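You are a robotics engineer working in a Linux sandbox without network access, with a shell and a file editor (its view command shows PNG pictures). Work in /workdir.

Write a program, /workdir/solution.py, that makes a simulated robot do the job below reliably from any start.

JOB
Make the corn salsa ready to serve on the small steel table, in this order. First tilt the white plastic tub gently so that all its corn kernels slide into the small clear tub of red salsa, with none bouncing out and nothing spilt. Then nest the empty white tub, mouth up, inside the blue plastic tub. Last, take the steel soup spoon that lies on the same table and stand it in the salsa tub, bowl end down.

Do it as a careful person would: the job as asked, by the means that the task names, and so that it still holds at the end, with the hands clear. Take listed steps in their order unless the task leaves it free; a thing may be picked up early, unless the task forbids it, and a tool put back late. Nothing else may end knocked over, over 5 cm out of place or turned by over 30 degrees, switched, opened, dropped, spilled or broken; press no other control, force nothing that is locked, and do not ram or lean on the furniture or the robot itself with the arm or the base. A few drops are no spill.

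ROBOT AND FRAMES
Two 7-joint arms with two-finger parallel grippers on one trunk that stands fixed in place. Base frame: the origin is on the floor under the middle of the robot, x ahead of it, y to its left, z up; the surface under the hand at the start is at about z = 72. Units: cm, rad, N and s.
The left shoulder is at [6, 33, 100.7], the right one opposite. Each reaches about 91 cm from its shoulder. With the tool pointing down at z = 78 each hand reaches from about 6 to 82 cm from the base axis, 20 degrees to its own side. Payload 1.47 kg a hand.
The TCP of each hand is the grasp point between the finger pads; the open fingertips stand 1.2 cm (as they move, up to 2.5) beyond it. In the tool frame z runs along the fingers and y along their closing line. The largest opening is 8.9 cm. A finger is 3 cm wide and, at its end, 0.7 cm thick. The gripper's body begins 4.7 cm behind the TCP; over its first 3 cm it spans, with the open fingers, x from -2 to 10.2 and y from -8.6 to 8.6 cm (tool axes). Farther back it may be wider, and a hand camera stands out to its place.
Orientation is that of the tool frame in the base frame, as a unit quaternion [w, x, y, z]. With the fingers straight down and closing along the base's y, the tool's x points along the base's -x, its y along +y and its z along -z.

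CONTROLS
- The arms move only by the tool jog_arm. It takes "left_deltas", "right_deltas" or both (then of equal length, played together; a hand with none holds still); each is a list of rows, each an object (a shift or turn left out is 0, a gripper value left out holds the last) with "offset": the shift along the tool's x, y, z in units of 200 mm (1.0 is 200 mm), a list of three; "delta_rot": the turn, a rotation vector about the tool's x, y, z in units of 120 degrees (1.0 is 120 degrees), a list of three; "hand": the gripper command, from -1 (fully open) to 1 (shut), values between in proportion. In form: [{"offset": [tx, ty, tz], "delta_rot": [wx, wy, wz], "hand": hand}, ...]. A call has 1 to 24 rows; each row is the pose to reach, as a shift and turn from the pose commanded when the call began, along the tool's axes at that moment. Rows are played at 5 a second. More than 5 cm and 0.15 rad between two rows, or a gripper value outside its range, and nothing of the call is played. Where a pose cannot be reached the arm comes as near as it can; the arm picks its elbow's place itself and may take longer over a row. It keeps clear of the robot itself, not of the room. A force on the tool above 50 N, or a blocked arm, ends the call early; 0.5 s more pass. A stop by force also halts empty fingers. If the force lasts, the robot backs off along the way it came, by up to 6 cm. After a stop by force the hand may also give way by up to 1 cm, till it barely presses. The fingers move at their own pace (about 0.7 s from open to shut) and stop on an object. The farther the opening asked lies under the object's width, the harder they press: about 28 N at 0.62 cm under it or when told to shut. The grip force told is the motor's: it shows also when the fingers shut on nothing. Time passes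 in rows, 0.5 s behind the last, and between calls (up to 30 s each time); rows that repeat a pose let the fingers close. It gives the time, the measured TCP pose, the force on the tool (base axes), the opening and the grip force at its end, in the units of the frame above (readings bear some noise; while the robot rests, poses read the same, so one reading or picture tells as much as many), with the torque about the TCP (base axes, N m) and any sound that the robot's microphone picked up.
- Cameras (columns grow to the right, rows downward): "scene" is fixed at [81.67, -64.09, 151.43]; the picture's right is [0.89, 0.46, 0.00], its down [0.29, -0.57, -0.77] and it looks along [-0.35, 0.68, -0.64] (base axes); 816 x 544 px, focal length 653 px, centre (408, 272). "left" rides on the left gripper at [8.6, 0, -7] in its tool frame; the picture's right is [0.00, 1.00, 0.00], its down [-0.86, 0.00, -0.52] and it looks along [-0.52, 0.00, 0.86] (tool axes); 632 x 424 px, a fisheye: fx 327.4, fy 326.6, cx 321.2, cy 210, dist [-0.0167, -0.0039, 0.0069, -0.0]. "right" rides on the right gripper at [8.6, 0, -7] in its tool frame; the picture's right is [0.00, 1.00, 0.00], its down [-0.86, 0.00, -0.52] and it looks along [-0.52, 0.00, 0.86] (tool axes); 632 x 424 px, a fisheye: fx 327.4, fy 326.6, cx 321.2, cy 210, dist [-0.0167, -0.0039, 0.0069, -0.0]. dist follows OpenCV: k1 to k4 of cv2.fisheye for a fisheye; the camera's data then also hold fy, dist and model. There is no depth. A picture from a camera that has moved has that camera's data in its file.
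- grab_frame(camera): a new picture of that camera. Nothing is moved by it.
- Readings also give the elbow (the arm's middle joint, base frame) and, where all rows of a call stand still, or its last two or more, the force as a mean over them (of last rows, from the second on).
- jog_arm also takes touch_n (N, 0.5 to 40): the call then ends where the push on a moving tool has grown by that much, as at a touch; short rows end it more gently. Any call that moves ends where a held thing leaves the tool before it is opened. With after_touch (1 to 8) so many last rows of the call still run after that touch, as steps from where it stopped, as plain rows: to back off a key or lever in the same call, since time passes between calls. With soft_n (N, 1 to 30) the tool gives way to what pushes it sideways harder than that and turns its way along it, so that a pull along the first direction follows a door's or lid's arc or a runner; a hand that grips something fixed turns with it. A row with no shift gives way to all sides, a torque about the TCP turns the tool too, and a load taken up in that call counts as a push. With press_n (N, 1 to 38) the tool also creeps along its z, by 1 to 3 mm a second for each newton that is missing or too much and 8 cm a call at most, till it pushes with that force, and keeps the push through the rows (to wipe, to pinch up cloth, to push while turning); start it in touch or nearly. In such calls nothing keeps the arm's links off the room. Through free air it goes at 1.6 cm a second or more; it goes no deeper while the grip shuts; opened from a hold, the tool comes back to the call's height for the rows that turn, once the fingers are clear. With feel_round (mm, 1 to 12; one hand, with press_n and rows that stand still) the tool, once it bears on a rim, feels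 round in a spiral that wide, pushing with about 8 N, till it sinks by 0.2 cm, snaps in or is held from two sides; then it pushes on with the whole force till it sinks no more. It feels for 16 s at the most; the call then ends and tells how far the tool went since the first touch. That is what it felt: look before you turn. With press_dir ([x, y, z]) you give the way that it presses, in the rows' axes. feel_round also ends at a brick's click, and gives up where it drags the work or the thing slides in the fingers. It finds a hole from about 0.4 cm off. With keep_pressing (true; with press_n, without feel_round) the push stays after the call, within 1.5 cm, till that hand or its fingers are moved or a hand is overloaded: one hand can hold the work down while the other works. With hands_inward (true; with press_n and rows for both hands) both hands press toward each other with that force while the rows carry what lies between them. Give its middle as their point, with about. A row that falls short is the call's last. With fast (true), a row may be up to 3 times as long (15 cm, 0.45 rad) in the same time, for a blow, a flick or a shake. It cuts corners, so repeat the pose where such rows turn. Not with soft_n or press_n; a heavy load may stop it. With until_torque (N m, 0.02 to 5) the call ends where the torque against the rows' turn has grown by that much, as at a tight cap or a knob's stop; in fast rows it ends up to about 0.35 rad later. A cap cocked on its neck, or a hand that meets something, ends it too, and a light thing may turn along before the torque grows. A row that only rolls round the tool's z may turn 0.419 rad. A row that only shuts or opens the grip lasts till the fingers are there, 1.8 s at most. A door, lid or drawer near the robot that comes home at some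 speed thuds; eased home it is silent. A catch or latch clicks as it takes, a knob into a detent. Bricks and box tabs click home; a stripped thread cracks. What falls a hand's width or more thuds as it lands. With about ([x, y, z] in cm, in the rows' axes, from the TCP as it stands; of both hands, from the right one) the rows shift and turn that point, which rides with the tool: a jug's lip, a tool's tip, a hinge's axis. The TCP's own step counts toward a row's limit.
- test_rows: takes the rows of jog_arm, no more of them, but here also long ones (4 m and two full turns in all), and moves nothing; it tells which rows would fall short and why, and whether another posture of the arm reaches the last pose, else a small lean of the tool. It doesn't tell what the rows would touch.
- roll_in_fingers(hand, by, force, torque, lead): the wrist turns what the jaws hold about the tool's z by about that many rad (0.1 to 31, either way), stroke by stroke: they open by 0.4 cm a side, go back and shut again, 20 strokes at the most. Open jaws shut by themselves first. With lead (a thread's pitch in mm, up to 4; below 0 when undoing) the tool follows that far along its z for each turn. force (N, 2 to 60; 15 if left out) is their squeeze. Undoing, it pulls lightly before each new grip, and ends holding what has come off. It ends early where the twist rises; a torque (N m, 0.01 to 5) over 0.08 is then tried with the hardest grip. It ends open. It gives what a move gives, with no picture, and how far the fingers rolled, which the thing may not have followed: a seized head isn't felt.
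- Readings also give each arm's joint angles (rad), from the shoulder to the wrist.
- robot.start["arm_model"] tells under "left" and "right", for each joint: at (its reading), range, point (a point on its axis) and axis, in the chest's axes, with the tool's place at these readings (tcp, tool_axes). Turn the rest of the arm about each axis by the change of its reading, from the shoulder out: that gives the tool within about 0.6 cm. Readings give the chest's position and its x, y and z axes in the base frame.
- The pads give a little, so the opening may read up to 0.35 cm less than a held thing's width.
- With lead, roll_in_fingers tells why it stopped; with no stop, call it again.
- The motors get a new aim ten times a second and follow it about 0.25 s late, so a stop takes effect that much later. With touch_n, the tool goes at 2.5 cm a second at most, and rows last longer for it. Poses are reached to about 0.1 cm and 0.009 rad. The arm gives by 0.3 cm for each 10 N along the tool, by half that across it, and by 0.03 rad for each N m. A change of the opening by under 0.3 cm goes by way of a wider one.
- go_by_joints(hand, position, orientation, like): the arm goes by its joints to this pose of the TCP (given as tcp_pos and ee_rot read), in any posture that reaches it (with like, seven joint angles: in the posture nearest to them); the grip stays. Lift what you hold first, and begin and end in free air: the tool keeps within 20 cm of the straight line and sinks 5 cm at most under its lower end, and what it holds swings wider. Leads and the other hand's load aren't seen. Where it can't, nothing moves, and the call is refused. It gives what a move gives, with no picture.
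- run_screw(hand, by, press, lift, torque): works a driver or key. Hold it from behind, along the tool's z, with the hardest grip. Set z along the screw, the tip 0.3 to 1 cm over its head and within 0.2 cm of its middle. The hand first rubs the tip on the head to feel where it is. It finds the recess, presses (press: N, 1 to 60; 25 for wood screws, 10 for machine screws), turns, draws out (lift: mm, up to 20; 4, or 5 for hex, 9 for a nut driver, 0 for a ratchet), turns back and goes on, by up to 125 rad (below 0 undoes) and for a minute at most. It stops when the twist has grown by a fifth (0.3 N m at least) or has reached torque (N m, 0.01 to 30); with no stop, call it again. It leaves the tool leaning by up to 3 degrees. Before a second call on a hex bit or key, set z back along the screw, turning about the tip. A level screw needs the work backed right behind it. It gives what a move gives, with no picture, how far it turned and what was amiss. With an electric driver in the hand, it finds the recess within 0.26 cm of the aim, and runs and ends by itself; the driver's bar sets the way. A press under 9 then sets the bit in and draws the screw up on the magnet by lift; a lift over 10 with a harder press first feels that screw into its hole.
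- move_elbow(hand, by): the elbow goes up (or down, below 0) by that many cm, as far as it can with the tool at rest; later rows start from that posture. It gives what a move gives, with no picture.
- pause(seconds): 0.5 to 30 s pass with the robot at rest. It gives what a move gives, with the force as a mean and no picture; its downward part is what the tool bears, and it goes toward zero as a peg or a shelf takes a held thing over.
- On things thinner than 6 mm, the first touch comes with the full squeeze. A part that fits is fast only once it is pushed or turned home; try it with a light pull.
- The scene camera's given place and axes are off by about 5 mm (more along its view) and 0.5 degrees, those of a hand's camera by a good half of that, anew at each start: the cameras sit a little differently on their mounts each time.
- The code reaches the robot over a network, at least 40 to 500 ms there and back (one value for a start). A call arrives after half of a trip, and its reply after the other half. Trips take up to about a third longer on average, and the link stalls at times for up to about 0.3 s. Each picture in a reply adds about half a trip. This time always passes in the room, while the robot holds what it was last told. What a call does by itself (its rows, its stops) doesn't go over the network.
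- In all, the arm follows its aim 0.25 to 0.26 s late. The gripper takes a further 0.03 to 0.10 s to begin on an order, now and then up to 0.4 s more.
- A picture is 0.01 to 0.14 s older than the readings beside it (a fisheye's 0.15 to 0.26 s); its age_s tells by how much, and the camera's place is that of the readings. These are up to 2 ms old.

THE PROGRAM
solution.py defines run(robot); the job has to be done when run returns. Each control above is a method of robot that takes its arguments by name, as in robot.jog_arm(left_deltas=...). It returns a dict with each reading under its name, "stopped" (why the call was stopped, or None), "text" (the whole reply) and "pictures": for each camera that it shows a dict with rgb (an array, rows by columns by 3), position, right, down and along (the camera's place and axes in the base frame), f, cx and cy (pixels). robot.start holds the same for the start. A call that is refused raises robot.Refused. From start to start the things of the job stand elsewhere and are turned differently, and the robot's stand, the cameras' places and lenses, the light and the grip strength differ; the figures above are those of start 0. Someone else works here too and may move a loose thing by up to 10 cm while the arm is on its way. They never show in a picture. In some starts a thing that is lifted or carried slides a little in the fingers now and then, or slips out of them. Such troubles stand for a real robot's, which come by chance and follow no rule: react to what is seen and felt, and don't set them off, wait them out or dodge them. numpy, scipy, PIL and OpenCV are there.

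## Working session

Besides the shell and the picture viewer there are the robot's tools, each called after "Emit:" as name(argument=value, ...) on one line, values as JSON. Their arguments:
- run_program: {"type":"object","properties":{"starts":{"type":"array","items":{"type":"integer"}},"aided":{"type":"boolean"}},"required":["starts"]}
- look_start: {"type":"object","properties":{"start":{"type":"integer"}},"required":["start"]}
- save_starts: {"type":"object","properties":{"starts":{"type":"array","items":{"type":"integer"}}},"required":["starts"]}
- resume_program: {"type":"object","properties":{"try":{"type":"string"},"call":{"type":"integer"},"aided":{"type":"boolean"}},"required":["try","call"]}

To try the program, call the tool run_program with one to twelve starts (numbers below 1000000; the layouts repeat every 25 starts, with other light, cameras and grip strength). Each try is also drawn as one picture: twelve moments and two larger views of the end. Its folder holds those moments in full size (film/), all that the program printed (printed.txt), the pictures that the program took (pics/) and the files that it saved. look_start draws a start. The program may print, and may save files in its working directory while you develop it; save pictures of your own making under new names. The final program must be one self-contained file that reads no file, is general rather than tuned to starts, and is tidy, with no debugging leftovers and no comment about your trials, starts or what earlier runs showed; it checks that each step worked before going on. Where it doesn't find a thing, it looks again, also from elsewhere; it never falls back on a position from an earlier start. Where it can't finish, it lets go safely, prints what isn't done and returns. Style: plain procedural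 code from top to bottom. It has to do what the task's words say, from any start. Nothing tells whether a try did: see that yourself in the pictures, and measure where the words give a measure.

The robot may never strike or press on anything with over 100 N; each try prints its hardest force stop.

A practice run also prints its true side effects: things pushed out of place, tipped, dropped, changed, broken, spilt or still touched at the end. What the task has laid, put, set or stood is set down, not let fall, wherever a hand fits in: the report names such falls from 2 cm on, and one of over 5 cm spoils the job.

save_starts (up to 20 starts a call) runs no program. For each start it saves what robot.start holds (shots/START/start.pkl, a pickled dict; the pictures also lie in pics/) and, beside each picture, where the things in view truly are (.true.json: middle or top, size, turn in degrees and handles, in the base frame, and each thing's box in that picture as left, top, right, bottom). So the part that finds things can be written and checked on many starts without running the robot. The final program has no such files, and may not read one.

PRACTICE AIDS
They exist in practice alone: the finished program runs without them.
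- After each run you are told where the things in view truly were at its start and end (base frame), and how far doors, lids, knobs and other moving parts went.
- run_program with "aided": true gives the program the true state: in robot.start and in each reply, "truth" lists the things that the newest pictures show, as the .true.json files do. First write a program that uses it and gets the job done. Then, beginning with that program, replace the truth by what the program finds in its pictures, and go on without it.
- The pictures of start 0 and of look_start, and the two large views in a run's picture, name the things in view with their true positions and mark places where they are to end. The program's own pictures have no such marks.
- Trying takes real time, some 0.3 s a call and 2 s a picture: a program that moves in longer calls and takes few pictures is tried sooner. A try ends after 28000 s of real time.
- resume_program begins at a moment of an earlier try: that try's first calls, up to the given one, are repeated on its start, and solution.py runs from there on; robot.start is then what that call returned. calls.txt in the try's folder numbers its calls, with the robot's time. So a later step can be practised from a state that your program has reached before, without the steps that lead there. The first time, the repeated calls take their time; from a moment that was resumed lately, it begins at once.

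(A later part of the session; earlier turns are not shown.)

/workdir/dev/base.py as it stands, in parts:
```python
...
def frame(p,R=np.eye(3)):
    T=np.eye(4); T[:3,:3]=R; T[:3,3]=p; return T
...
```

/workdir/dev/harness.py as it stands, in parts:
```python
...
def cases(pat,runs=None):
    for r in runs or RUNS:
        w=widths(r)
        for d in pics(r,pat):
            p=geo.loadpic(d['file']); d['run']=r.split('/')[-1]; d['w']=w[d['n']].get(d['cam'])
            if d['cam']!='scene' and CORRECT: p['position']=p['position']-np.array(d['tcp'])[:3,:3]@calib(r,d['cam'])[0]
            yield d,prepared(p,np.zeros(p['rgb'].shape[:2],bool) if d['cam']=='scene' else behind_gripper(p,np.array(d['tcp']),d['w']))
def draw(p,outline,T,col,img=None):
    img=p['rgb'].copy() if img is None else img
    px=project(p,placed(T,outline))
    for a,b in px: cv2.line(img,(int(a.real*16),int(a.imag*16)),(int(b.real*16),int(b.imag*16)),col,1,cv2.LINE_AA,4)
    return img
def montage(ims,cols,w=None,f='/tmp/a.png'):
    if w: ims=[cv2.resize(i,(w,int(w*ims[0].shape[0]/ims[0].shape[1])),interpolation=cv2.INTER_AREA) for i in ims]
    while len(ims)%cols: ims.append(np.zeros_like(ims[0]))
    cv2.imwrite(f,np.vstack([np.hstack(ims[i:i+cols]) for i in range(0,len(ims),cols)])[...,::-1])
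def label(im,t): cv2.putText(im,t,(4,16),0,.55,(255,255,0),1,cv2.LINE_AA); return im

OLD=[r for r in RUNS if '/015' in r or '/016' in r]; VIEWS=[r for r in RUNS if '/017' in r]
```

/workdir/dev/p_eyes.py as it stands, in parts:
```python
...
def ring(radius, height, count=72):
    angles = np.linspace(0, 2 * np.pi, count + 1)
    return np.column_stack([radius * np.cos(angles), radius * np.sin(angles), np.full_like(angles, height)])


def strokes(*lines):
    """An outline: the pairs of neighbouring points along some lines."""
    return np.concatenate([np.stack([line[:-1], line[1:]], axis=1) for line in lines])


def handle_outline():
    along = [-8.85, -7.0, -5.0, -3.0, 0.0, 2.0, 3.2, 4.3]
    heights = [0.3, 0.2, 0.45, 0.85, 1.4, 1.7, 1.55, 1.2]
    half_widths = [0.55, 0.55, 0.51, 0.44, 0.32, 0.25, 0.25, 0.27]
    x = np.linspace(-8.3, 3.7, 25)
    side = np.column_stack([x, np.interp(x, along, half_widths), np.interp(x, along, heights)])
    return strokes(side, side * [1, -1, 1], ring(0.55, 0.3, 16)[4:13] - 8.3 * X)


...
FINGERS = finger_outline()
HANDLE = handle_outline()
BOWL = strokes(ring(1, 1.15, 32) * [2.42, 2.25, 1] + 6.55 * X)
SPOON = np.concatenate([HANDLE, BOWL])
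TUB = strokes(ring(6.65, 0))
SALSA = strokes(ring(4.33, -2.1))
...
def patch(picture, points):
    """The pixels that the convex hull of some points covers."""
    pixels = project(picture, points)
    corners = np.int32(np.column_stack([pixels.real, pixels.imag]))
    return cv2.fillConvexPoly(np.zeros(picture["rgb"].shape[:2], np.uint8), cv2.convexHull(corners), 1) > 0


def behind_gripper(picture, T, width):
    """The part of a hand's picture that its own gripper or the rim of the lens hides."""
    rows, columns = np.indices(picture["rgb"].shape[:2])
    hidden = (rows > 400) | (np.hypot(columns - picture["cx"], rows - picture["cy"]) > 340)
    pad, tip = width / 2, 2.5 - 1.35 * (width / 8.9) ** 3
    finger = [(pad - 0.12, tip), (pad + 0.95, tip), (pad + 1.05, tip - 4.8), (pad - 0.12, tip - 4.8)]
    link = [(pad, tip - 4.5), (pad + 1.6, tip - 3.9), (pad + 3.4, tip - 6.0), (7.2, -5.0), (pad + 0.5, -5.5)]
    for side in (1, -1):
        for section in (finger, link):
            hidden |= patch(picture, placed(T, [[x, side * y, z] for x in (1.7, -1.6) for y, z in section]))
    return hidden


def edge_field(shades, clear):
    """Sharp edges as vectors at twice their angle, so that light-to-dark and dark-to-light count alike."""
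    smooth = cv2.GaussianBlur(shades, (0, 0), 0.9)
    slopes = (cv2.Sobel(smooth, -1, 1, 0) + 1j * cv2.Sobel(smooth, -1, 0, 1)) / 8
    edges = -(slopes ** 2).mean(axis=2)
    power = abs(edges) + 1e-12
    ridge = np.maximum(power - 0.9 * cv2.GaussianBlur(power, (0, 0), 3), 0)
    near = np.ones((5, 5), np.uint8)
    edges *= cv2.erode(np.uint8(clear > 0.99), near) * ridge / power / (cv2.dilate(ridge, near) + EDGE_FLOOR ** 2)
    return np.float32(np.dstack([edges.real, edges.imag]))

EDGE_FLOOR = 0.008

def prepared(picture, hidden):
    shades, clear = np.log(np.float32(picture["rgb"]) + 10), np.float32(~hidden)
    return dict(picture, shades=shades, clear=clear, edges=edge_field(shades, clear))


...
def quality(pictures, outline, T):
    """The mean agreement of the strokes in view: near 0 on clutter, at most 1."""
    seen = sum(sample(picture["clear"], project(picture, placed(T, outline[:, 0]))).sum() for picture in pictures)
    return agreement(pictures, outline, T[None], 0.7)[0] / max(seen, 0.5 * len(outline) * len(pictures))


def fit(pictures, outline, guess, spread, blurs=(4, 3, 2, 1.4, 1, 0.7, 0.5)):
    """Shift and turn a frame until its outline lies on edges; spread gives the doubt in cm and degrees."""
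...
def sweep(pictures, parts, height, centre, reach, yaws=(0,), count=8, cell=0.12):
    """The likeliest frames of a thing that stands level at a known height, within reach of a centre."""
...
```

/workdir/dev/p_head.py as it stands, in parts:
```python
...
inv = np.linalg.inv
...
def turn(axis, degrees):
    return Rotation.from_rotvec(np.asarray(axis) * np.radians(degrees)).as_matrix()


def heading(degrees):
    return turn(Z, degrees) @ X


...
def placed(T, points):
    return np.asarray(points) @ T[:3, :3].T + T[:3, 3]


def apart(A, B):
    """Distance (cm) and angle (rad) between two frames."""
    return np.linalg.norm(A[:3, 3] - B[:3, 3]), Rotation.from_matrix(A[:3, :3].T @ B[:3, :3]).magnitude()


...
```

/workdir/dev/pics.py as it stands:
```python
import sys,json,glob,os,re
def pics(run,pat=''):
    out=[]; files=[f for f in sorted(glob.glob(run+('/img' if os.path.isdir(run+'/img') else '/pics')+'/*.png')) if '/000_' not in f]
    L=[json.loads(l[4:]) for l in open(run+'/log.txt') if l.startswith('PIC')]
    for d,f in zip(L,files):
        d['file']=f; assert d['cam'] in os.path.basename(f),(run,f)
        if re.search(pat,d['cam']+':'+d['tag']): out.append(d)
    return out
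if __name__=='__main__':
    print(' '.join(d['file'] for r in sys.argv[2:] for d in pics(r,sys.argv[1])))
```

View /tmp/a.png

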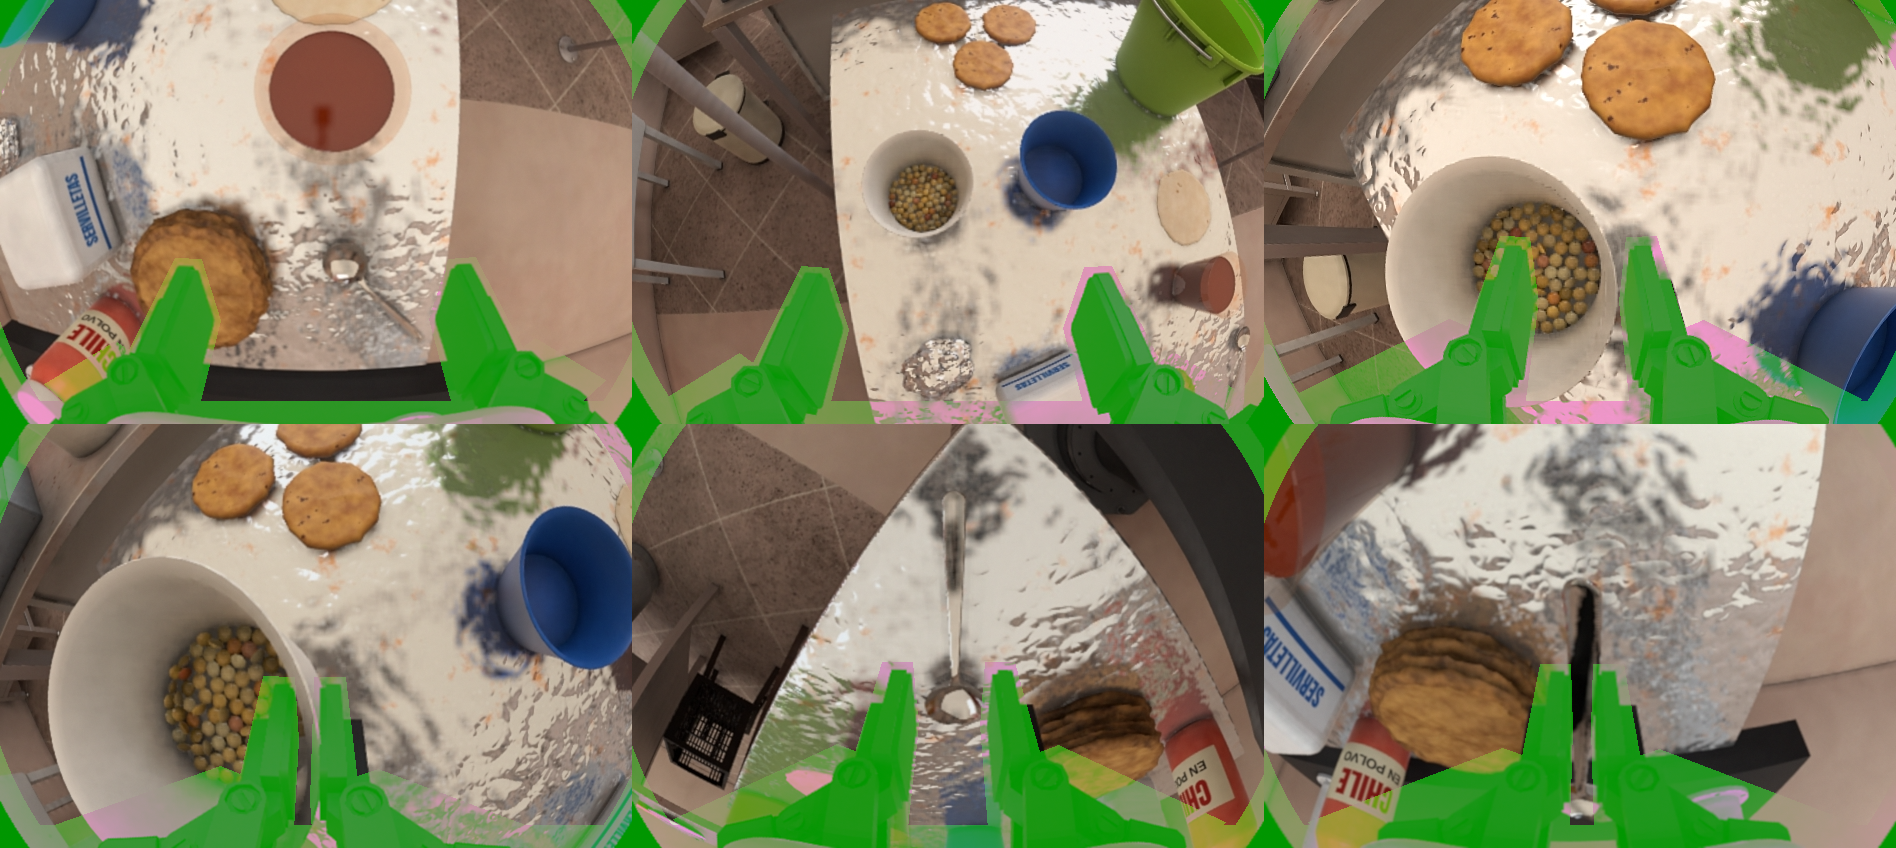

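```bash
cd /workdir; sed -i 's/finger = \[(pad - 0.12, tip), (pad + 0.95, tip), (pad + 1.05, tip - 4.8)/finger = [(pad - 0.12, tip), (pad + 0.95, tip), (pad + 1.3, tip - 1.8), (pad + 1.3, tip - 4.8)/' dev/p_eyes.py; cat > /tmp/t9.py <<'EOF'
exec(open('/workdir/dev/harness.py').read())
ims=[]
for r in (VIEWS[0],VIEWS[1],VIEWS[7]):
    C=list(cases('view[0456]',[r])); P=[p for d,p in C]; d=C[0][0]
    c=sweep(P,[HANDLE,BOWL],72,[42,-24],20,range(0,360,2),3)
    for p in P:
        im=p['rgb'].copy()
        for T,col in zip(c,((255,0,0),(0,255,0),(0,0,255))): draw(p,SPOON[::2],T,col,im)
        ims.append(im)
montage(ims,4,480)
EOF
python3 /tmp/t9.py
```

```text
(no output)
```

View /tmp/a.png

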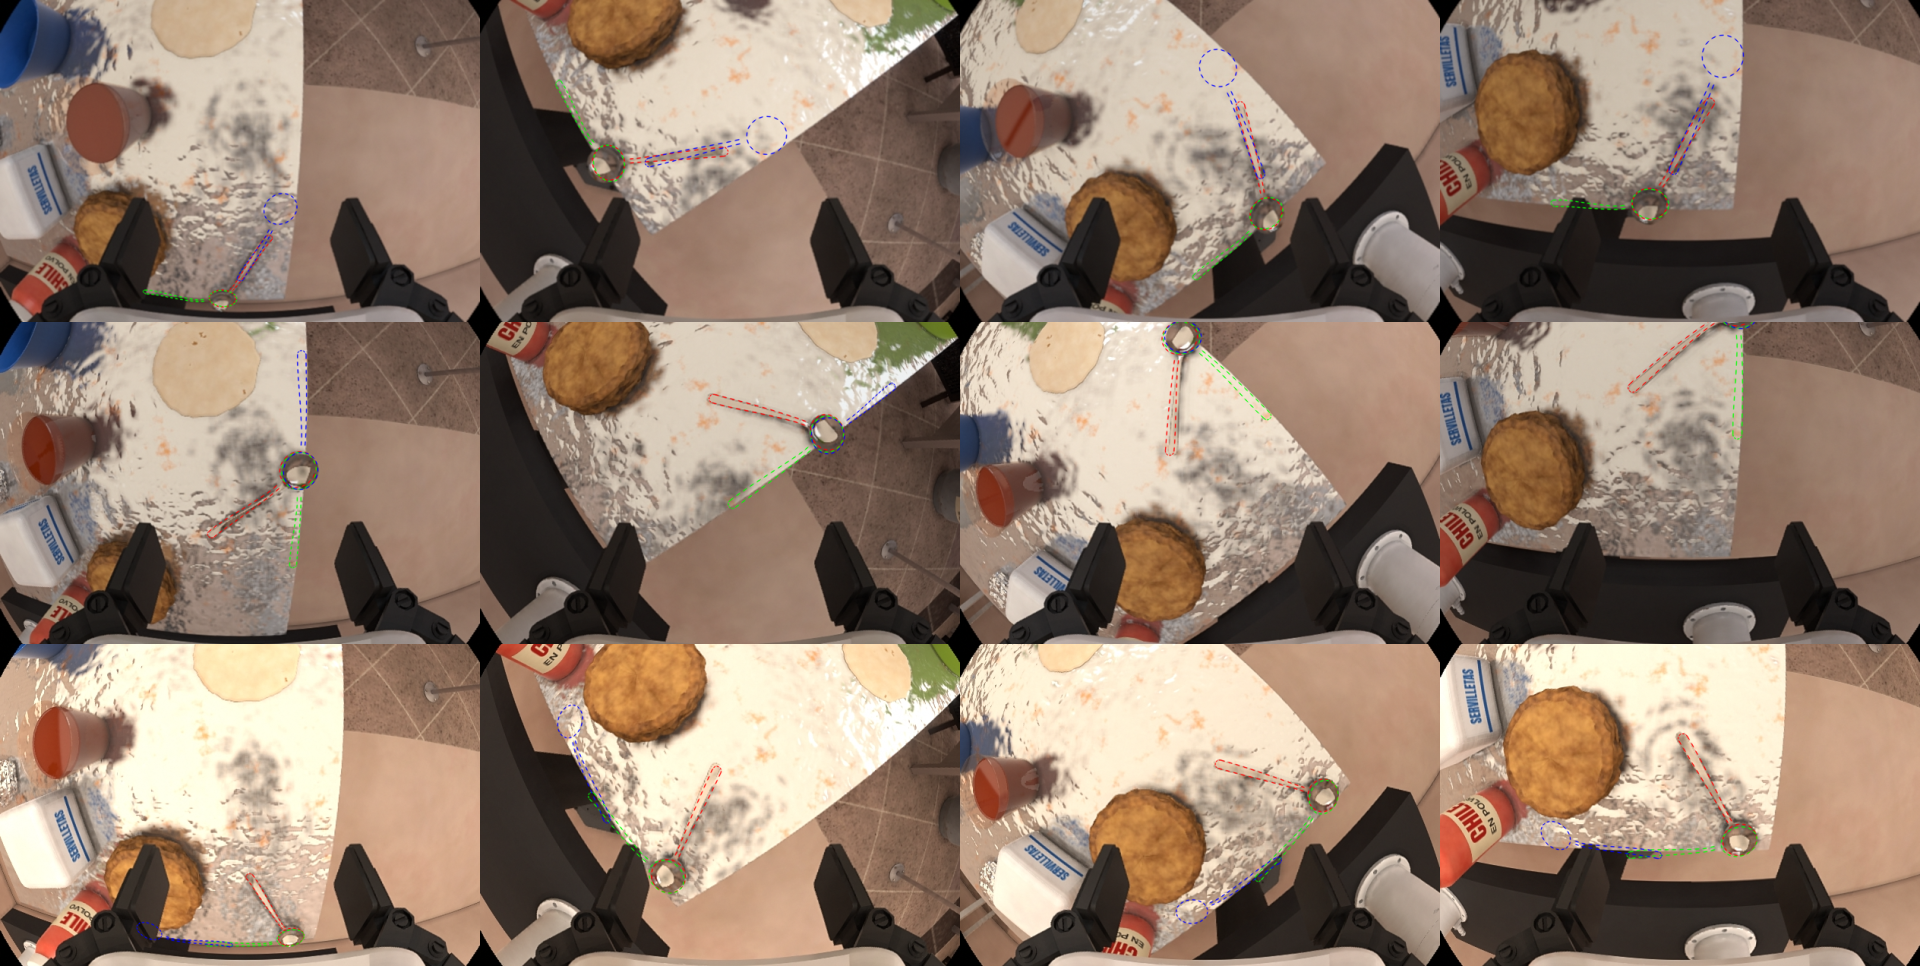

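```bash
cd /workdir; python3 - <<'EOF'
s=open('dev/p_eyes.py').read()
s=s.replace("def handle_outline():\n","def handle_side():\n")
s=s.replace("return strokes(side, side * [1, -1, 1], ring(0.55, 0.3, 16)[4:13] - 8.3 * X)","return strokes(side, ring(0.55, 0.3, 16)[4:9] - 8.3 * X)")
s=s.replace("HANDLE = handle_outline()","HANDLE = [handle_side(), handle_side() * [1, -1, 1]]")
s=s.replace("SPOON = np.concatenate([HANDLE, BOWL])","SPOON = HANDLE + [BOWL]")
open('dev/p_eyes.py','w').write(s)
EOF
cat > /tmp/t9.py <<'EOF'
exec(open('/workdir/dev/harness.py').read())
for sel in ('[4]','[045]','[245]','[0456]','[1345]'):
  print(sel)
  for r in VIEWS:
    C=list(cases('view'+sel,[r])); P=[p for d,p in C]; d=C[0][0]
    t,tilt,yaw=d['truth']['spoon']; t0=time.time()
    TT=frame([t[0],t[1],72],turn(Z,yaw))
    c=sweep(P,SPOON,72,[42,-24],20,range(0,360,2),6)
    R=[fit(P,np.concatenate(SPOON),T,[.15,.1,.1,0,0,1],blurs=(1.4,1,.7,.5)) for T in c]
    R=[(T,*[max(0,quality(P,O,T)) for O in SPOON]) for T in R]
    ok=lambda T: np.linalg.norm(T[:3,3]-TT[:3,3])<1.5 and apart(T,TT)[1]<.17
    sc=lambda x: np.prod(x[1:])**(1/3)
    best=lambda L: max(L,key=sc,default=(TT,0,0,0))
    g,b=best([x for x in R if ok(x[0])]),best([x for x in R if not ok(x[0])])
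    print(' %s:%2.0f/%2.0f'%(d['run'][-2:],100*sc(g),100*sc(b)),end='' if sc(g)>1.2*sc(b) else '!!')
    if sel=='[0456]': print(placed(inv(TT),g[0][:3,3]).round(2),np.round(g[1:],2),np.round(b[1:],2),'%.1f'%np.degrees(apart(g[0],TT)[1]),'%.1fs'%(time.time()-t0))
  print()
EOF
python3 /tmp/t9.py
```

```text
[4]
 25:25/20 51:32/16 52:29/16 53:40/17 54:38/15 55:29/28!! 56:39/16 57:23/15 58:34/15 59:35/14 60:30/14 61:33/16
[045]
 25:19/15 51:19/10 52:18/ 9 53:30/14 54:26/12 55:19/12 56:23/ 9 57:16/15!! 58:26/ 9 59:23/14 60:25/10 61:25/10
[245]
 25:20/12 51:20/12 52:16/12 53:35/13 54:30/13 55:21/12 56:25/12 57:16/13!! 58:32/13 59:30/13 60:30/15 61:29/13
[0456]
 25:19/14[ 0.15 -0.12  0.19] [0.19 0.24 0.15] [0.09 0.2  0.14] 0.2 2.1s
 51:18/ 9[ 0.17  0.09 -0.11] [0.16 0.23 0.15] [0.13 0.1  0.06] 0.3 2.1s
 52:16/10[ 0.04 -0.17 -0.25] [0.09 0.18 0.26] [0.15 0.11 0.07] 3.4 2.2s
 53:32/13[-0.06 -0.17  0.3 ] [0.28 0.34 0.34] [0.23 0.12 0.09] 0.2 2.1s
 54:28/11[-0.11  0.03  0.14] [0.29 0.23 0.32] [0.14 0.13 0.07] 0.6 2.1s
 55:20/12[ 0.04  0.02 -0.04] [0.22 0.14 0.26] [0.07 0.2  0.13] 0.2 2.1s
 56:27/11[-0.12 -0.13  0.26] [0.26 0.24 0.3 ] [0.19 0.09 0.08] 0.0 2.1s
 57:18/16!![-0.04  0.08  0.15] [0.2  0.2  0.14] [0.2  0.15 0.14] 0.0 2.2s
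 58:25/10[0.02 0.09 0.28] [0.23 0.19 0.38] [0.16 0.1  0.06] 0.5 2.2s
 59:24/ 9[-0.06 -0.18 -0.27] [0.18 0.21 0.36] [0.13 0.08 0.07] 1.3 2.2s
 60:26/10[0.01 0.16 0.28] [0.22 0.2  0.4 ] [0.09 0.11 0.1 ] 0.2 2.3s
 61:25/12[0.04 0.12 0.21] [0.21 0.19 0.37] [0.12 0.08 0.2 ] 0.3 2.2s

[1345]
 25:22/16 51:21/10 52:16/10 53:32/13 54:30/11 55:20/13 56:25/ 9 57:17/12 58:33/11 59:28/10 60:26/ 9 61:26/12
```

```bash
cd /workdir; cat > /tmp/t10.py <<'EOF'
exec(open('/workdir/dev/harness.py').read())
rng=np.random.default_rng(1)
for tag in ('spoon14','spoon8','spoon2'):
  E=[];Q=[];N=[];NA=[]
  for d,p in cases('right:'+tag+'$',OLD):
    t,tilt,yaw=d['truth']['spoon']; TT=frame([t[0],t[1],72],turn(Z,yaw))
    if np.linalg.norm(placed(inv(TT),np.array(d['tcp'])[:3,3])[:2]-[-3.7,0])>1: continue
    def run(G):
        T=fit([p],np.concatenate(SPOON),G,[.3,.2,.1,0,0,1.5]); return T,[quality([p],O,T) for O in SPOON]
    for k in range(2):
        T,q=run(TT@frame(rng.normal(0,[.2,.2,0]),turn(Z,rng.normal(0,1))))
        D=inv(TT)@T; E.append([*placed(D,[-3.3,0,0])-[-3.3,0,0],np.degrees(np.arctan2(D[1,0],D[0,0]))]); Q.append(q)
        if min(q[:2])<.2 or abs(E[-1][1])>.3: print('  ',tag,d['run'],tilt,np.round(q,2),np.round(E[-1],2))
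    for k in range(4):
        a=rng.uniform(0,360); N.append(run(TT@frame(rng.uniform(2,6)*heading(a),turn(Z,rng.normal(0,15))))[1])
    for dx in (-4,-2,2,4):
        T,q=run(TT@frame([dx,0,0])); NA.append([dx,placed(inv(TT),T[:3,3])[0],min(q[:2])])
  E,Q,N,NA=map(np.array,(E,Q,N,NA))
  print(tag,'err mean',E.mean(0).round(2),'sd',E.std(0).round(2),'max',abs(E).max(0).round(2),'q',Q.mean(0).round(2),'minside',np.percentile(Q[:,:2].min(1),[0,10,50]).round(2),'null',np.percentile(N[:,:2].min(1),[50,90,97,100]).round(2))
  for dx in (-4,-2,2,4): m=NA[NA[:,0]==dx]; print('   along',dx,np.percentile(m[:,1],[10,50,90]).round(1),np.percentile(m[:,2],[10,50,90]).round(2))
EOF
python3 /tmp/t10.py
```

```text
   spoon14 016_start25 0 [0.19 0.26 0.18] [ 0.07 -0.02 -0.19 -0.43]
   spoon14 016_start25 0 [0.19 0.25 0.18] [ 0.01 -0.02 -0.14 -0.53]
   spoon14 016_start34 0 [0.19 0.25 0.16] [-0.12 -0.14 -0.14  0.67]
   spoon14 016_start38 0 [0.19 0.3  0.15] [-0.11 -0.07 -0.32  1.23]
   spoon14 016_start38 0 [0.19 0.31 0.15] [-0.13 -0.07 -0.3   1.25]
spoon14 err mean [-0.07 -0.04  0.03  0.09] sd [0.18 0.1  0.21 0.74] max [0.39 0.21 0.39 1.7 ] q [0.28 0.29 0.22] minside [0.19 0.19 0.24] null [0.03 0.11 0.17 0.23]
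   along -4 [-4.3 -3.7 -2.5] [0.07 0.13 0.2 ]
   along -2 [-1.2 -0.8 -0.3] [0.18 0.21 0.25]
   along 2 [0.6 1.4 1.6] [0.11 0.2  0.27]
   along 4 [3.4 4.1 4.7] [0.01 0.04 0.12]
   spoon8 016_start25 0 [0.13 0.29 0.2 ] [0.09 0.01 0.26 0.06]
   spoon8 016_start25 0 [0.12 0.3  0.24] [-0.07  0.01  0.44 -0.07]
   spoon8 016_start31 17 [0.17 0.24 0.14] [ 0.49 -0.   -0.01 -1.8 ]
   spoon8 016_start34 0 [0.22 0.19 0.23] [-0.03 -0.12  0.21  0.18]
spoon8 err mean [-0.   -0.02  0.12  0.03] sd [0.24 0.08 0.23 0.64] max [0.74 0.16 0.5  2.2 ] q [0.27 0.29 0.21] minside [0.12 0.2  0.26] null [0.03 0.11 0.13 0.19]
   along -4 [-4.5 -3.4 -1.8] [0.12 0.16 0.22]
   along -2 [-2.1 -1.1 -0.4] [0.17 0.24 0.28]
   along 2 [0.4 1.5 1.8] [0.03 0.2  0.25]
   along 4 [3.5 3.8 4.7] [0.05 0.07 0.11]
   spoon2 015_start26 0 [0.29 0.18 0.23] [-0.22  0.04  0.47  0.43]
   spoon2 015_start26 0 [0.29 0.17 0.18] [0.08 0.04 0.32 0.43]
   spoon2 015_start28 0 [0.13 0.36 0.07] [-0.11  0.06  0.1  -0.41]
   spoon2 015_start28 0 [0.13 0.36 0.07] [-0.11  0.06  0.1  -0.43]
   spoon2 016_start25 4 [0.16 0.34 0.09] [-0.18  0.12  0.23  0.33]
   spoon2 016_start25 4 [0.15 0.33 0.11] [-0.18  0.13  0.22  0.6 ]
   spoon2 016_start27 0 [0.2  0.18 0.18] [-0.21  0.06  0.41  0.47]
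   spoon2 016_start27 0 [0.25 0.15 0.16] [ 0.22  0.07  0.23 -0.08]
   spoon2 016_start31 17 [0.2  0.14 0.09] [ 0.25 -0.1  -0.12 -1.52]
   spoon2 016_start31 17 [0.16 0.06 0.2 ] [ 1.66 -0.24 -0.03  0.87]
   spoon2 016_start37 0 [0.2  0.26 0.24] [ 0.33 -0.08  0.1   0.56]
   spoon2 016_start37 0 [0.19 0.27 0.24] [ 0.32 -0.07  0.11  0.51]
spoon2 err mean [ 0.01 -0.02  0.23  0.07] sd [0.36 0.09 0.14 0.5 ] max [1.66 0.24 0.49 1.52] q [0.24 0.25 0.17] minside [0.06 0.14 0.22] null [0.04 0.11 0.14 0.2 ]
   along -4 [-4.1 -3.8 -3.1] [0.11 0.16 0.19]
   along -2 [-2.2 -1.5 -0. ] [0.16 0.19 0.27]
   along 2 [1.1 1.6 2.3] [0.1  0.15 0.22]
   along 4 [2.7 4.1 4.5] [0.02 0.07 0.1 ]
```

```bash
cd /workdir; python3 - <<'EOF'
s=open('dev/p_eyes.py').read()
s=s.replace("""    edges = -(slopes ** 2).mean(axis=2)
""","""    xx, xy, yy = (cv2.Sobel(smooth, -1, dx, 2 - dx) / 4 for dx in (2, 1, 0))
    edges = -(slopes ** 2 + LINE * (xx - yy + 2j * xy) * (xx + yy)).mean(axis=2)
""").replace("EDGE_FLOOR = 0.008","EDGE_FLOOR = 0.008; LINE=2; NEAR=5; SM=.9; RB=3").replace("near = np.ones((5, 5), np.uint8)","near = np.ones((NEAR, NEAR), np.uint8)").replace("(0, 0), 0.9)","(0, 0), SM)").replace("(0, 0), 3), 0)","(0, 0), RB), 0)")
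open('dev/p_eyes.py','w').write(s)
EOF
cat > /tmp/t11.py <<'EOF'
exec(open('/workdir/dev/harness.py').read())
D={tag:[(d,p) for d,p in cases('right:'+tag+'$',OLD) if np.linalg.norm(placed(inv(frame([*d['truth']['spoon'][0][:2],72],turn(Z,d['truth']['spoon'][2]))),np.array(d['tcp'])[:3,3])[:2]-[-3.7,0])<1] for tag in('spoon14','spoon8','spoon2')}
for LINE,NEAR,SM,RB,EDGE_FLOOR in [(0,5,.9,3,.008),(2,5,.9,3,.008),(4,5,.9,3,.008),(2,3,.9,3,.008),(2,3,.7,3,.008),(2,5,.7,3,.008),(2,3,.9,5,.008),(2,3,.9,3,.004),(2,3,.9,3,.016),(3,3,1.2,4,.006)]:
 rng=np.random.default_rng(1); out=''
 for tag in D:
  Q=[];N=[]
  for d,p in D[tag]:
    p=prepared(p,p['clear']<.5)
    t,tilt,yaw=d['truth']['spoon']; TT=frame([t[0],t[1],72],turn(Z,yaw))
    def run(G):
        T=fit([p],np.concatenate(SPOON),G,[.3,.2,.1,0,0,1.5],blurs=(3,2,1.4,1,.7)); return np.sqrt(np.prod([max(0,quality([p],O,T)) for O in HANDLE]))
    Q.append(run(TT@frame(rng.normal(0,[.2,.2,0]),turn(Z,rng.normal(0,1)))))
    for k in range(3):
        N.append(run(TT@frame([rng.uniform(-4,4),rng.choice([-1,1])*rng.uniform(2,5),0],turn(Z,rng.normal(0,10)))))
  out+=' | %s true %s null %s d=%.1f'%(tag,np.percentile(Q,[0,10,50]).round(2),np.percentile(N,[50,90,100]).round(2),(np.mean(Q)-np.mean(N))/(np.std(Q)+np.std(N)))
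 print(LINE,NEAR,SM,RB,EDGE_FLOOR,out)
EOF
python3 /tmp/t11.py
```

```text
0 5 0.9 3 0.008  | spoon14 true [0.2  0.24 0.28] null [0.02 0.07 0.12] d=3.8 | spoon8 true [0.18 0.24 0.29] null [0.05 0.09 0.24] d=2.8 | spoon2 true [0.18 0.19 0.26] null [0.07 0.11 0.14] d=2.4
2 5 0.9 3 0.008  | spoon14 true [0.26 0.3  0.36] null [0.02 0.08 0.29] d=3.4 | spoon8 true [0.23 0.32 0.38] null [0.04 0.11 0.19] d=3.4 | spoon2 true [0.13 0.23 0.31] null [0.08 0.12 0.15] d=2.1
4 5 0.9 3 0.008  | spoon14 true [0.21 0.24 0.3 ] null [0.02 0.07 0.18] d=3.2 | spoon8 true [0.2  0.26 0.31] null [0.04 0.09 0.24] d=2.9 | spoon2 true [0.15 0.22 0.25] null [0.06 0.12 0.14] d=2.2
2 3 0.9 3 0.008  | spoon14 true [0.3  0.35 0.41] null [0.02 0.1  0.22] d=3.8 | spoon8 true [0.27 0.37 0.42] null [0.05 0.12 0.36] d=3.2 | spoon2 true [0.16 0.27 0.34] null [0.08 0.14 0.17] d=2.4
2 3 0.7 3 0.008  | spoon14 true [0.3  0.35 0.4 ] null [0.02 0.06 0.15] d=4.6 | spoon8 true [0.27 0.32 0.41] null [0.05 0.1  0.21] d=3.6 | spoon2 true [0.22 0.27 0.32] null [0.09 0.13 0.17] d=2.8
2 5 0.7 3 0.008  | spoon14 true [0.25 0.29 0.34] null [0.02 0.08 0.13] d=4.1 | spoon8 true [0.23 0.29 0.36] null [0.04 0.1  0.24] d=3.2 | spoon2 true [0.17 0.22 0.31] null [0.07 0.12 0.14] d=2.4
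2 3 0.9 5 0.008  | spoon14 true [0.29 0.35 0.42] null [0.03 0.1  0.35] d=3.1 | spoon8 true [0.29 0.38 0.44] null [0.05 0.1  0.16] d=4.1 | spoon2 true [0.16 0.25 0.36] null [0.07 0.15 0.16] d=2.1
2 3 0.9 3 0.004  | spoon14 true [0.3  0.36 0.41] null [0.03 0.08 0.32] d=3.1 | spoon8 true [0.27 0.36 0.42] null [0.05 0.13 0.3 ] d=3.2 | spoon2 true [0.24 0.27 0.35] null [0.08 0.14 0.18] d=2.7
2 3 0.9 3 0.016  | spoon14 true [0.29 0.34 0.4 ] null [0.02 0.08 0.21] d=3.8 | spoon8 true [0.28 0.36 0.42] null [0.05 0.11 0.31] d=3.6 | spoon2 true [0.17 0.26 0.33] null [0.07 0.13 0.16] d=2.5
3 3 1.2 4 0.006  | spoon14 true [0.27 0.33 0.41] null [0.02 0.09 0.3 ] d=3.1 | spoon8 true [0.29 0.36 0.42] null [0.04 0.1  0.15] d=4.0 | spoon2 true [0.17 0.23 0.36] null [0.09 0.14 0.17] d=2.0
```

```bash
cd /workdir; python3 - <<'EOF'
s=open('dev/p_eyes.py').read()
old=s[s.index('def edge_field'):s.index('def prepared')]
s=s.replace(old,'''def edge_field(shades, clear):
    """Sharp edges and thin lines as vectors at twice their angle, so that light and dark count alike."""
    smooth = cv2.GaussianBlur(shades, (0, 0), 0.8)
    slopes = (cv2.Sobel(smooth, -1, 1, 0) + 1j * cv2.Sobel(smooth, -1, 0, 1)) / 8
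    xx, xy, yy = (cv2.Sobel(smooth, -1, order, 2 - order) / 4 for order in (2, 1, 0))
    edges = -(slopes ** 2 + 1.8 * (xx - yy + 2j * xy) * (xx + yy)).mean(axis=2)
    power = abs(edges) + 1e-12
    ridge = np.maximum(power - 0.9 * cv2.GaussianBlur(power, (0, 0), 3), 0)
    edges *= ridge / power / (cv2.dilate(ridge, None) + 0.006 ** 2)
    edges *= cv2.erode(np.uint8(clear > 0.99), None, iterations=2)
    return np.float32(np.dstack([edges.real, edges.imag]))


''')
open('dev/p_eyes.py','w').write(s)
EOF
sed -i "s/for sel in (.*/for sel in ('[045]','[245]','[1345]'):/" /tmp/t9.py; python3 /tmp/t9.py
cat > /tmp/t12.py <<'EOF'
exec(open('/workdir/dev/harness.py').read())
def colours(p,pts):
    m=patch(p,pts)&(p['clear']>0); s=cv2.GaussianBlur(p['shades'],(0,0),1.5)[m]
    if not len(s): return np.zeros(2)
    return np.median(np.c_[s[:,0]-s[:,1],s[:,1]-s[:,2]],axis=0)
import collections
R=collections.defaultdict(list)
for d,p in cases('left:survey$'):
    for O,h,names,mouth in((TUB,81,('white','blue'),ring(6,0)),(SALSA,82.2,('salsa',),ring(4,-2.1))):
        got=set()
        for T in sweep([p],[O],h,[70,3],38,cell=.16):
            T=fit([p],O,T,[.2,.2,.2,0,0,0],blurs=(2,1.4,1,.7)); q=quality([p],O,T)
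            nm=[k for k in names if np.hypot(*(T[:2,3]-d['truth'][k][0][:2]))<1.5 and k not in got]
            k=nm[0] if nm else 'other'+names[0]; got.add(k)
            R[k].append([q,*colours(p,placed(T,mouth)),*(T[:2,3]-(d['truth'][k][0][:2] if nm else 0))])
for k,v in R.items():
    v=np.array(v); print(k,len(v),'min',v.min(0).round(2),'max',v.max(0).round(2))
    if 'other' in k: print(v[np.argsort(-v[:,0])[:10]].round(2))
EOF
python3 /tmp/t12.py
```

```text
[045]
 25:30/23 51:23/15 52:26/13 53:39/17 54:36/14 55:26/18 56:35/12 57:23/20!! 58:39/12 59:39/17 60:36/13 61:37/13
[245]
 25:30/20 51:25/20 52:24/17 53:45/19 54:41/18 55:27/17 56:37/17 57:22/17 58:48/17 59:46/18 60:41/14 61:43/18
[1345]
 25:32/21 51:28/13 52:24/15 53:44/18 54:43/17 55:25/18 56:39/11 57:23/16 58:49/16 59:44/12 60:38/12 61:39/14
blue 27 min [ 0.64 -0.52 -0.55 -0.03 -0.1 ] max [ 0.83 -0.31 -0.44  0.4   0.29]
white 27 min [0.45 0.05 0.07 0.04 0.03] max [0.63 0.2  0.2  0.72 0.64]
otherwhite 162 min [  0.13  -0.31  -0.47  50.99 -35.6 ] max [  0.25   0.39   0.92 103.14  38.54]
[[  0.25   0.23   0.15  82.36 -35.11]
 [  0.25   0.19   0.14  57.18 -34.94]
 [  0.24   0.14   0.2   71.24 -18.2 ]
 [  0.24   0.36   0.19  59.2   -1.47]
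 [  0.23   0.21   0.13  77.55 -31.22]
 [  0.23   0.18   0.1   81.69 -30.27]
 [  0.23   0.09   0.1   79.79  21.84]
 [  0.23   0.25   0.18  70.01  34.59]
 [  0.23   0.27   0.16  82.37 -34.9 ]
 [  0.23   0.32   0.2   77.56 -26.68]]
salsa 27 min [ 0.4   0.48  0.18 -0.12 -0.46] max [0.76 0.83 0.42 0.61 0.65]
othersalsa 189 min [  0.15  -0.36  -0.51  55.63 -33.21] max [  0.72   0.55   1.03 105.04  41.26]
[[ 0.72 -0.18 -0.39 67.59 11.51]
 [ 0.62 -0.19 -0.38 67.47 11.72]
 [ 0.59 -0.11 -0.36 69.86  9.55]
 [ 0.59 -0.26 -0.45 69.37  6.58]
 [ 0.55 -0.25 -0.44 69.38  6.59]
 [ 0.55  0.33  0.47 91.15  6.79]
 [ 0.55 -0.25 -0.4  72.62  6.38]
 [ 0.54  0.37  0.55 95.29 15.27]
 [ 0.54 -0.29 -0.44 72.15 -0.25]
 [ 0.53 -0.27 -0.45 75.21 12.63]]
```

```bash
cd /workdir; cat > /tmp/t13.py <<'EOF'
exec(open('/workdir/dev/harness.py').read())
ims=[]
for r in OLD:
  out=[]; H=None
  for d,p in cases('left:(held|salsa_look|pour66|pour96|pour126|blue_look|blue_over)$',[r]):
    K=np.array(d['tcp']); H0=np.array(d['H']); H=H0 if H is None else H
    O=placed(inv(H),TUB)
    F=fit([p],O,K,[.6,.1,.6,1,7,1],blurs=(10,7,5,4,3,2,1.4,1,.7)); q=quality([p],O,F)
    T=F@inv(H); H=inv(T)@K
    c,tilt,_=d['truth']['white']
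    e=np.linalg.norm(placed(T,[0,0,-4.5])-c); et=np.degrees(np.arccos(T[2,2]))-tilt
    T0=K@inv(H0); e0=np.linalg.norm(placed(T0,[0,0,-4.5])-c)
    out.append('%.2f %.1f(%.1f) %+.0f'%(q,e,e0,et))
    if e>.6 and len(ims)<9: ims.append(label(draw(p,TUB,T,(255,0,0)),d['run']+d['tag']))
  print(r[-2:],' | '.join(out))
if ims: montage(ims,3)
EOF
python3 /tmp/t13.py
```

```text
26 0.65 0.2(0.0) -0 | 0.49 1.1(0.2) +3 | 0.33 1.5(0.1) +0 | 0.57 1.4(0.1) -1 | 0.46 2.5(0.1) -8 | 0.37 2.1(0.1) +5 | 0.44 1.1(0.1) +2
28 0.55 0.8(0.1) +2 | 0.52 0.8(0.1) +1 | 0.46 1.9(0.1) -7 | 0.53 1.3(0.1) -3 | 0.45 1.9(0.1) -7 | 0.51 1.2(0.1) +3 | 0.37 1.3(0.1) +5
30 0.65 0.1(0.1) +0 | 0.57 0.3(0.1) -0 | 0.55 1.0(0.3) -2 | 0.47 1.2(0.3) -2 | 0.67 0.4(0.3) +0 | 0.63 0.2(0.5) -0 | 0.53 0.6(0.5) -2
32 0.59 0.9(0.2) +0 | 0.49 0.7(0.2) -0 | 0.59 0.7(0.3) -2 | 0.46 1.7(0.5) -3 | 0.60 0.5(0.6) -2 | 0.61 0.9(0.9) -1 | 0.66 0.1(1.1) +0
25 0.59 0.7(0.2) -0 | 0.47 0.8(0.2) -0 | 0.56 1.0(0.2) -2 | 0.56 0.8(0.2) -1 | 0.57 0.7(0.2) -0 | 0.59 0.8(0.3) -1 | 0.50 0.8(0.3) -1
27 0.54 0.7(0.2) -0 | 0.51 0.7(0.2) +1 | 0.32 1.7(0.4) -2 | 0.38 2.2(0.5) -5 | 0.45 1.8(1.0) -3 | 0.35 2.1(1.3) -3 | 0.33 2.0(1.2) +2
29 0.53 0.9(0.1) -0 | 0.46 1.0(0.1) +2 | 0.58 0.9(0.1) -1 | 0.38 2.1(0.1) -2 | 0.54 1.2(0.1) -3 | 0.39 2.4(0.0) +10 | 0.47 1.6(0.1) +2
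31 0.74 0.2(0.2) +0 | 0.54 0.7(0.1) +0 | 0.60 0.9(0.1) -1 | 0.44 1.7(0.1) +1 | 0.62 0.9(0.2) -1 | 0.59 0.9(0.1) +0 | 0.56 0.6(0.1) +0
33 0.52 0.9(0.2) +1 | 0.45 1.0(0.2) +2 | 0.32 0.9(0.1) +4 | 0.45 1.4(0.1) -1 | 0.43 2.0(0.2) -1 | 0.42 1.8(0.2) +4 | 0.45 1.2(0.2) +2
34 0.71 0.2(0.2) -1 | 0.48 0.2(0.2) +1 | 0.59 0.5(0.2) -1 | 0.50 0.7(0.2) -1 | 0.59 0.7(0.4) -2 | 0.62 0.6(1.1) -2 | 0.53 0.7(1.1) -2
35 0.56 0.9(0.2) +1 | 0.40 1.4(0.2) +4 | 0.36 2.3(0.3) -4 | 0.37 2.7(0.2) -7 | 0.52 1.4(0.3) -4 | 0.39 1.4(0.2) +3 | 0.44 0.6(0.3) -1
36 0.64 0.0(0.2) -0 | 0.45 0.7(0.2) +2 | 0.59 0.7(0.2) -1 | 0.39 1.9(0.2) +2 | 0.50 1.2(0.2) -1 | 0.31 2.6(0.2) +20 | 0.37 2.6(0.2) +11
37 0.59 0.8(0.2) -0 | 0.49 0.7(0.2) +0 | 0.58 0.6(0.1) -1 | 0.42 2.1(0.2) -0 | 0.49 1.3(0.2) -3 | 0.51 0.9(0.1) +0 | 0.49 0.7(0.2) +0
38 0.72 0.1(0.2) +1 | 0.53 0.7(0.2) +0 | 0.52 0.8(0.1) -1 | 0.55 0.6(0.1) -0 | 0.61 0.7(0.1) -1 | 0.58 0.9(0.1) -0 | 0.42 0.9(0.1) -0
39 0.64 0.2(0.1) -0 | 0.49 1.1(0.1) +2 | 0.65 1.0(0.1) -1 | 0.56 0.3(0.1) -0 | 0.65 0.5(0.1) -1 | 0.59 0.7(0.1) -1 | 0.42 1.4(0.1) +2
```

```bash
cd /workdir; cat > /tmp/t14.py <<'EOF'
exec(open('/workdir/dev/harness.py').read())
ims=[]
for r,tag in ((OLD[0],'salsa_look'),(OLD[0],'pour96'),(OLD[0],'blue_look'),(OLD[5],'held$'),(OLD[5],'pour126'),(OLD[5],'blue_look')):
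    d,p=next(cases('left:'+tag,[r]))
    K=np.array(d['tcp']); H=np.array(d['H'])
    O=placed(inv(H),TUB)
    F=fit([p],O,K,[.6,.1,.6,1,7,1],blurs=(10,7,5,4,3,2,1.4,1,.7))
    print(quality([p],O,F),quality([p],O,K),(inv(K)@F)[:3,3].round(2),np.degrees(Rotation.from_matrix((inv(K)@F)[:3,:3]).as_rotvec()).round(1))
    im=np.uint8(p['rgb']*.6+100*np.hypot(p['edges'][...,0],p['edges'][...,1])[...,None].clip(0,1))
    draw(p,strokes(ring(6.65,0),ring(4.75,-8.7))[::2],K@inv(H),(0,255,0),im); draw(p,TUB[::2],F@inv(H),(255,0,0),im); ims.append(im[60:,:400])
montage(ims,3,630)
EOF
python3 /tmp/t14.py
```

```text
0.47952326047039245 0.22122605232302436 [-0.35 -0.59  1.08] [ 2.7 -2.9  1.2]
0.42588319351760046 0.1270010204279817 [-0.43 -0.37  1.55] [ 2.6 -4.2 -1.4]
0.3412855113441273 0.2830572657058982 [-1.14 -0.2   1.11] [ 6.5 -2.3  0.9]
0.544948353523434 0.18208372337427917 [-0.06 -0.24  0.75] [ 0.8 -1.7 -0.1]
0.4113683301349759 0.21695326124607667 [-0.4  -0.08  1.13] [ 1.5  9.3 -1.9]
0.3298245552296741 0.08241785681600998 [-1.08 -0.37  1.34] [ 3.2 10.3  3. ]
```

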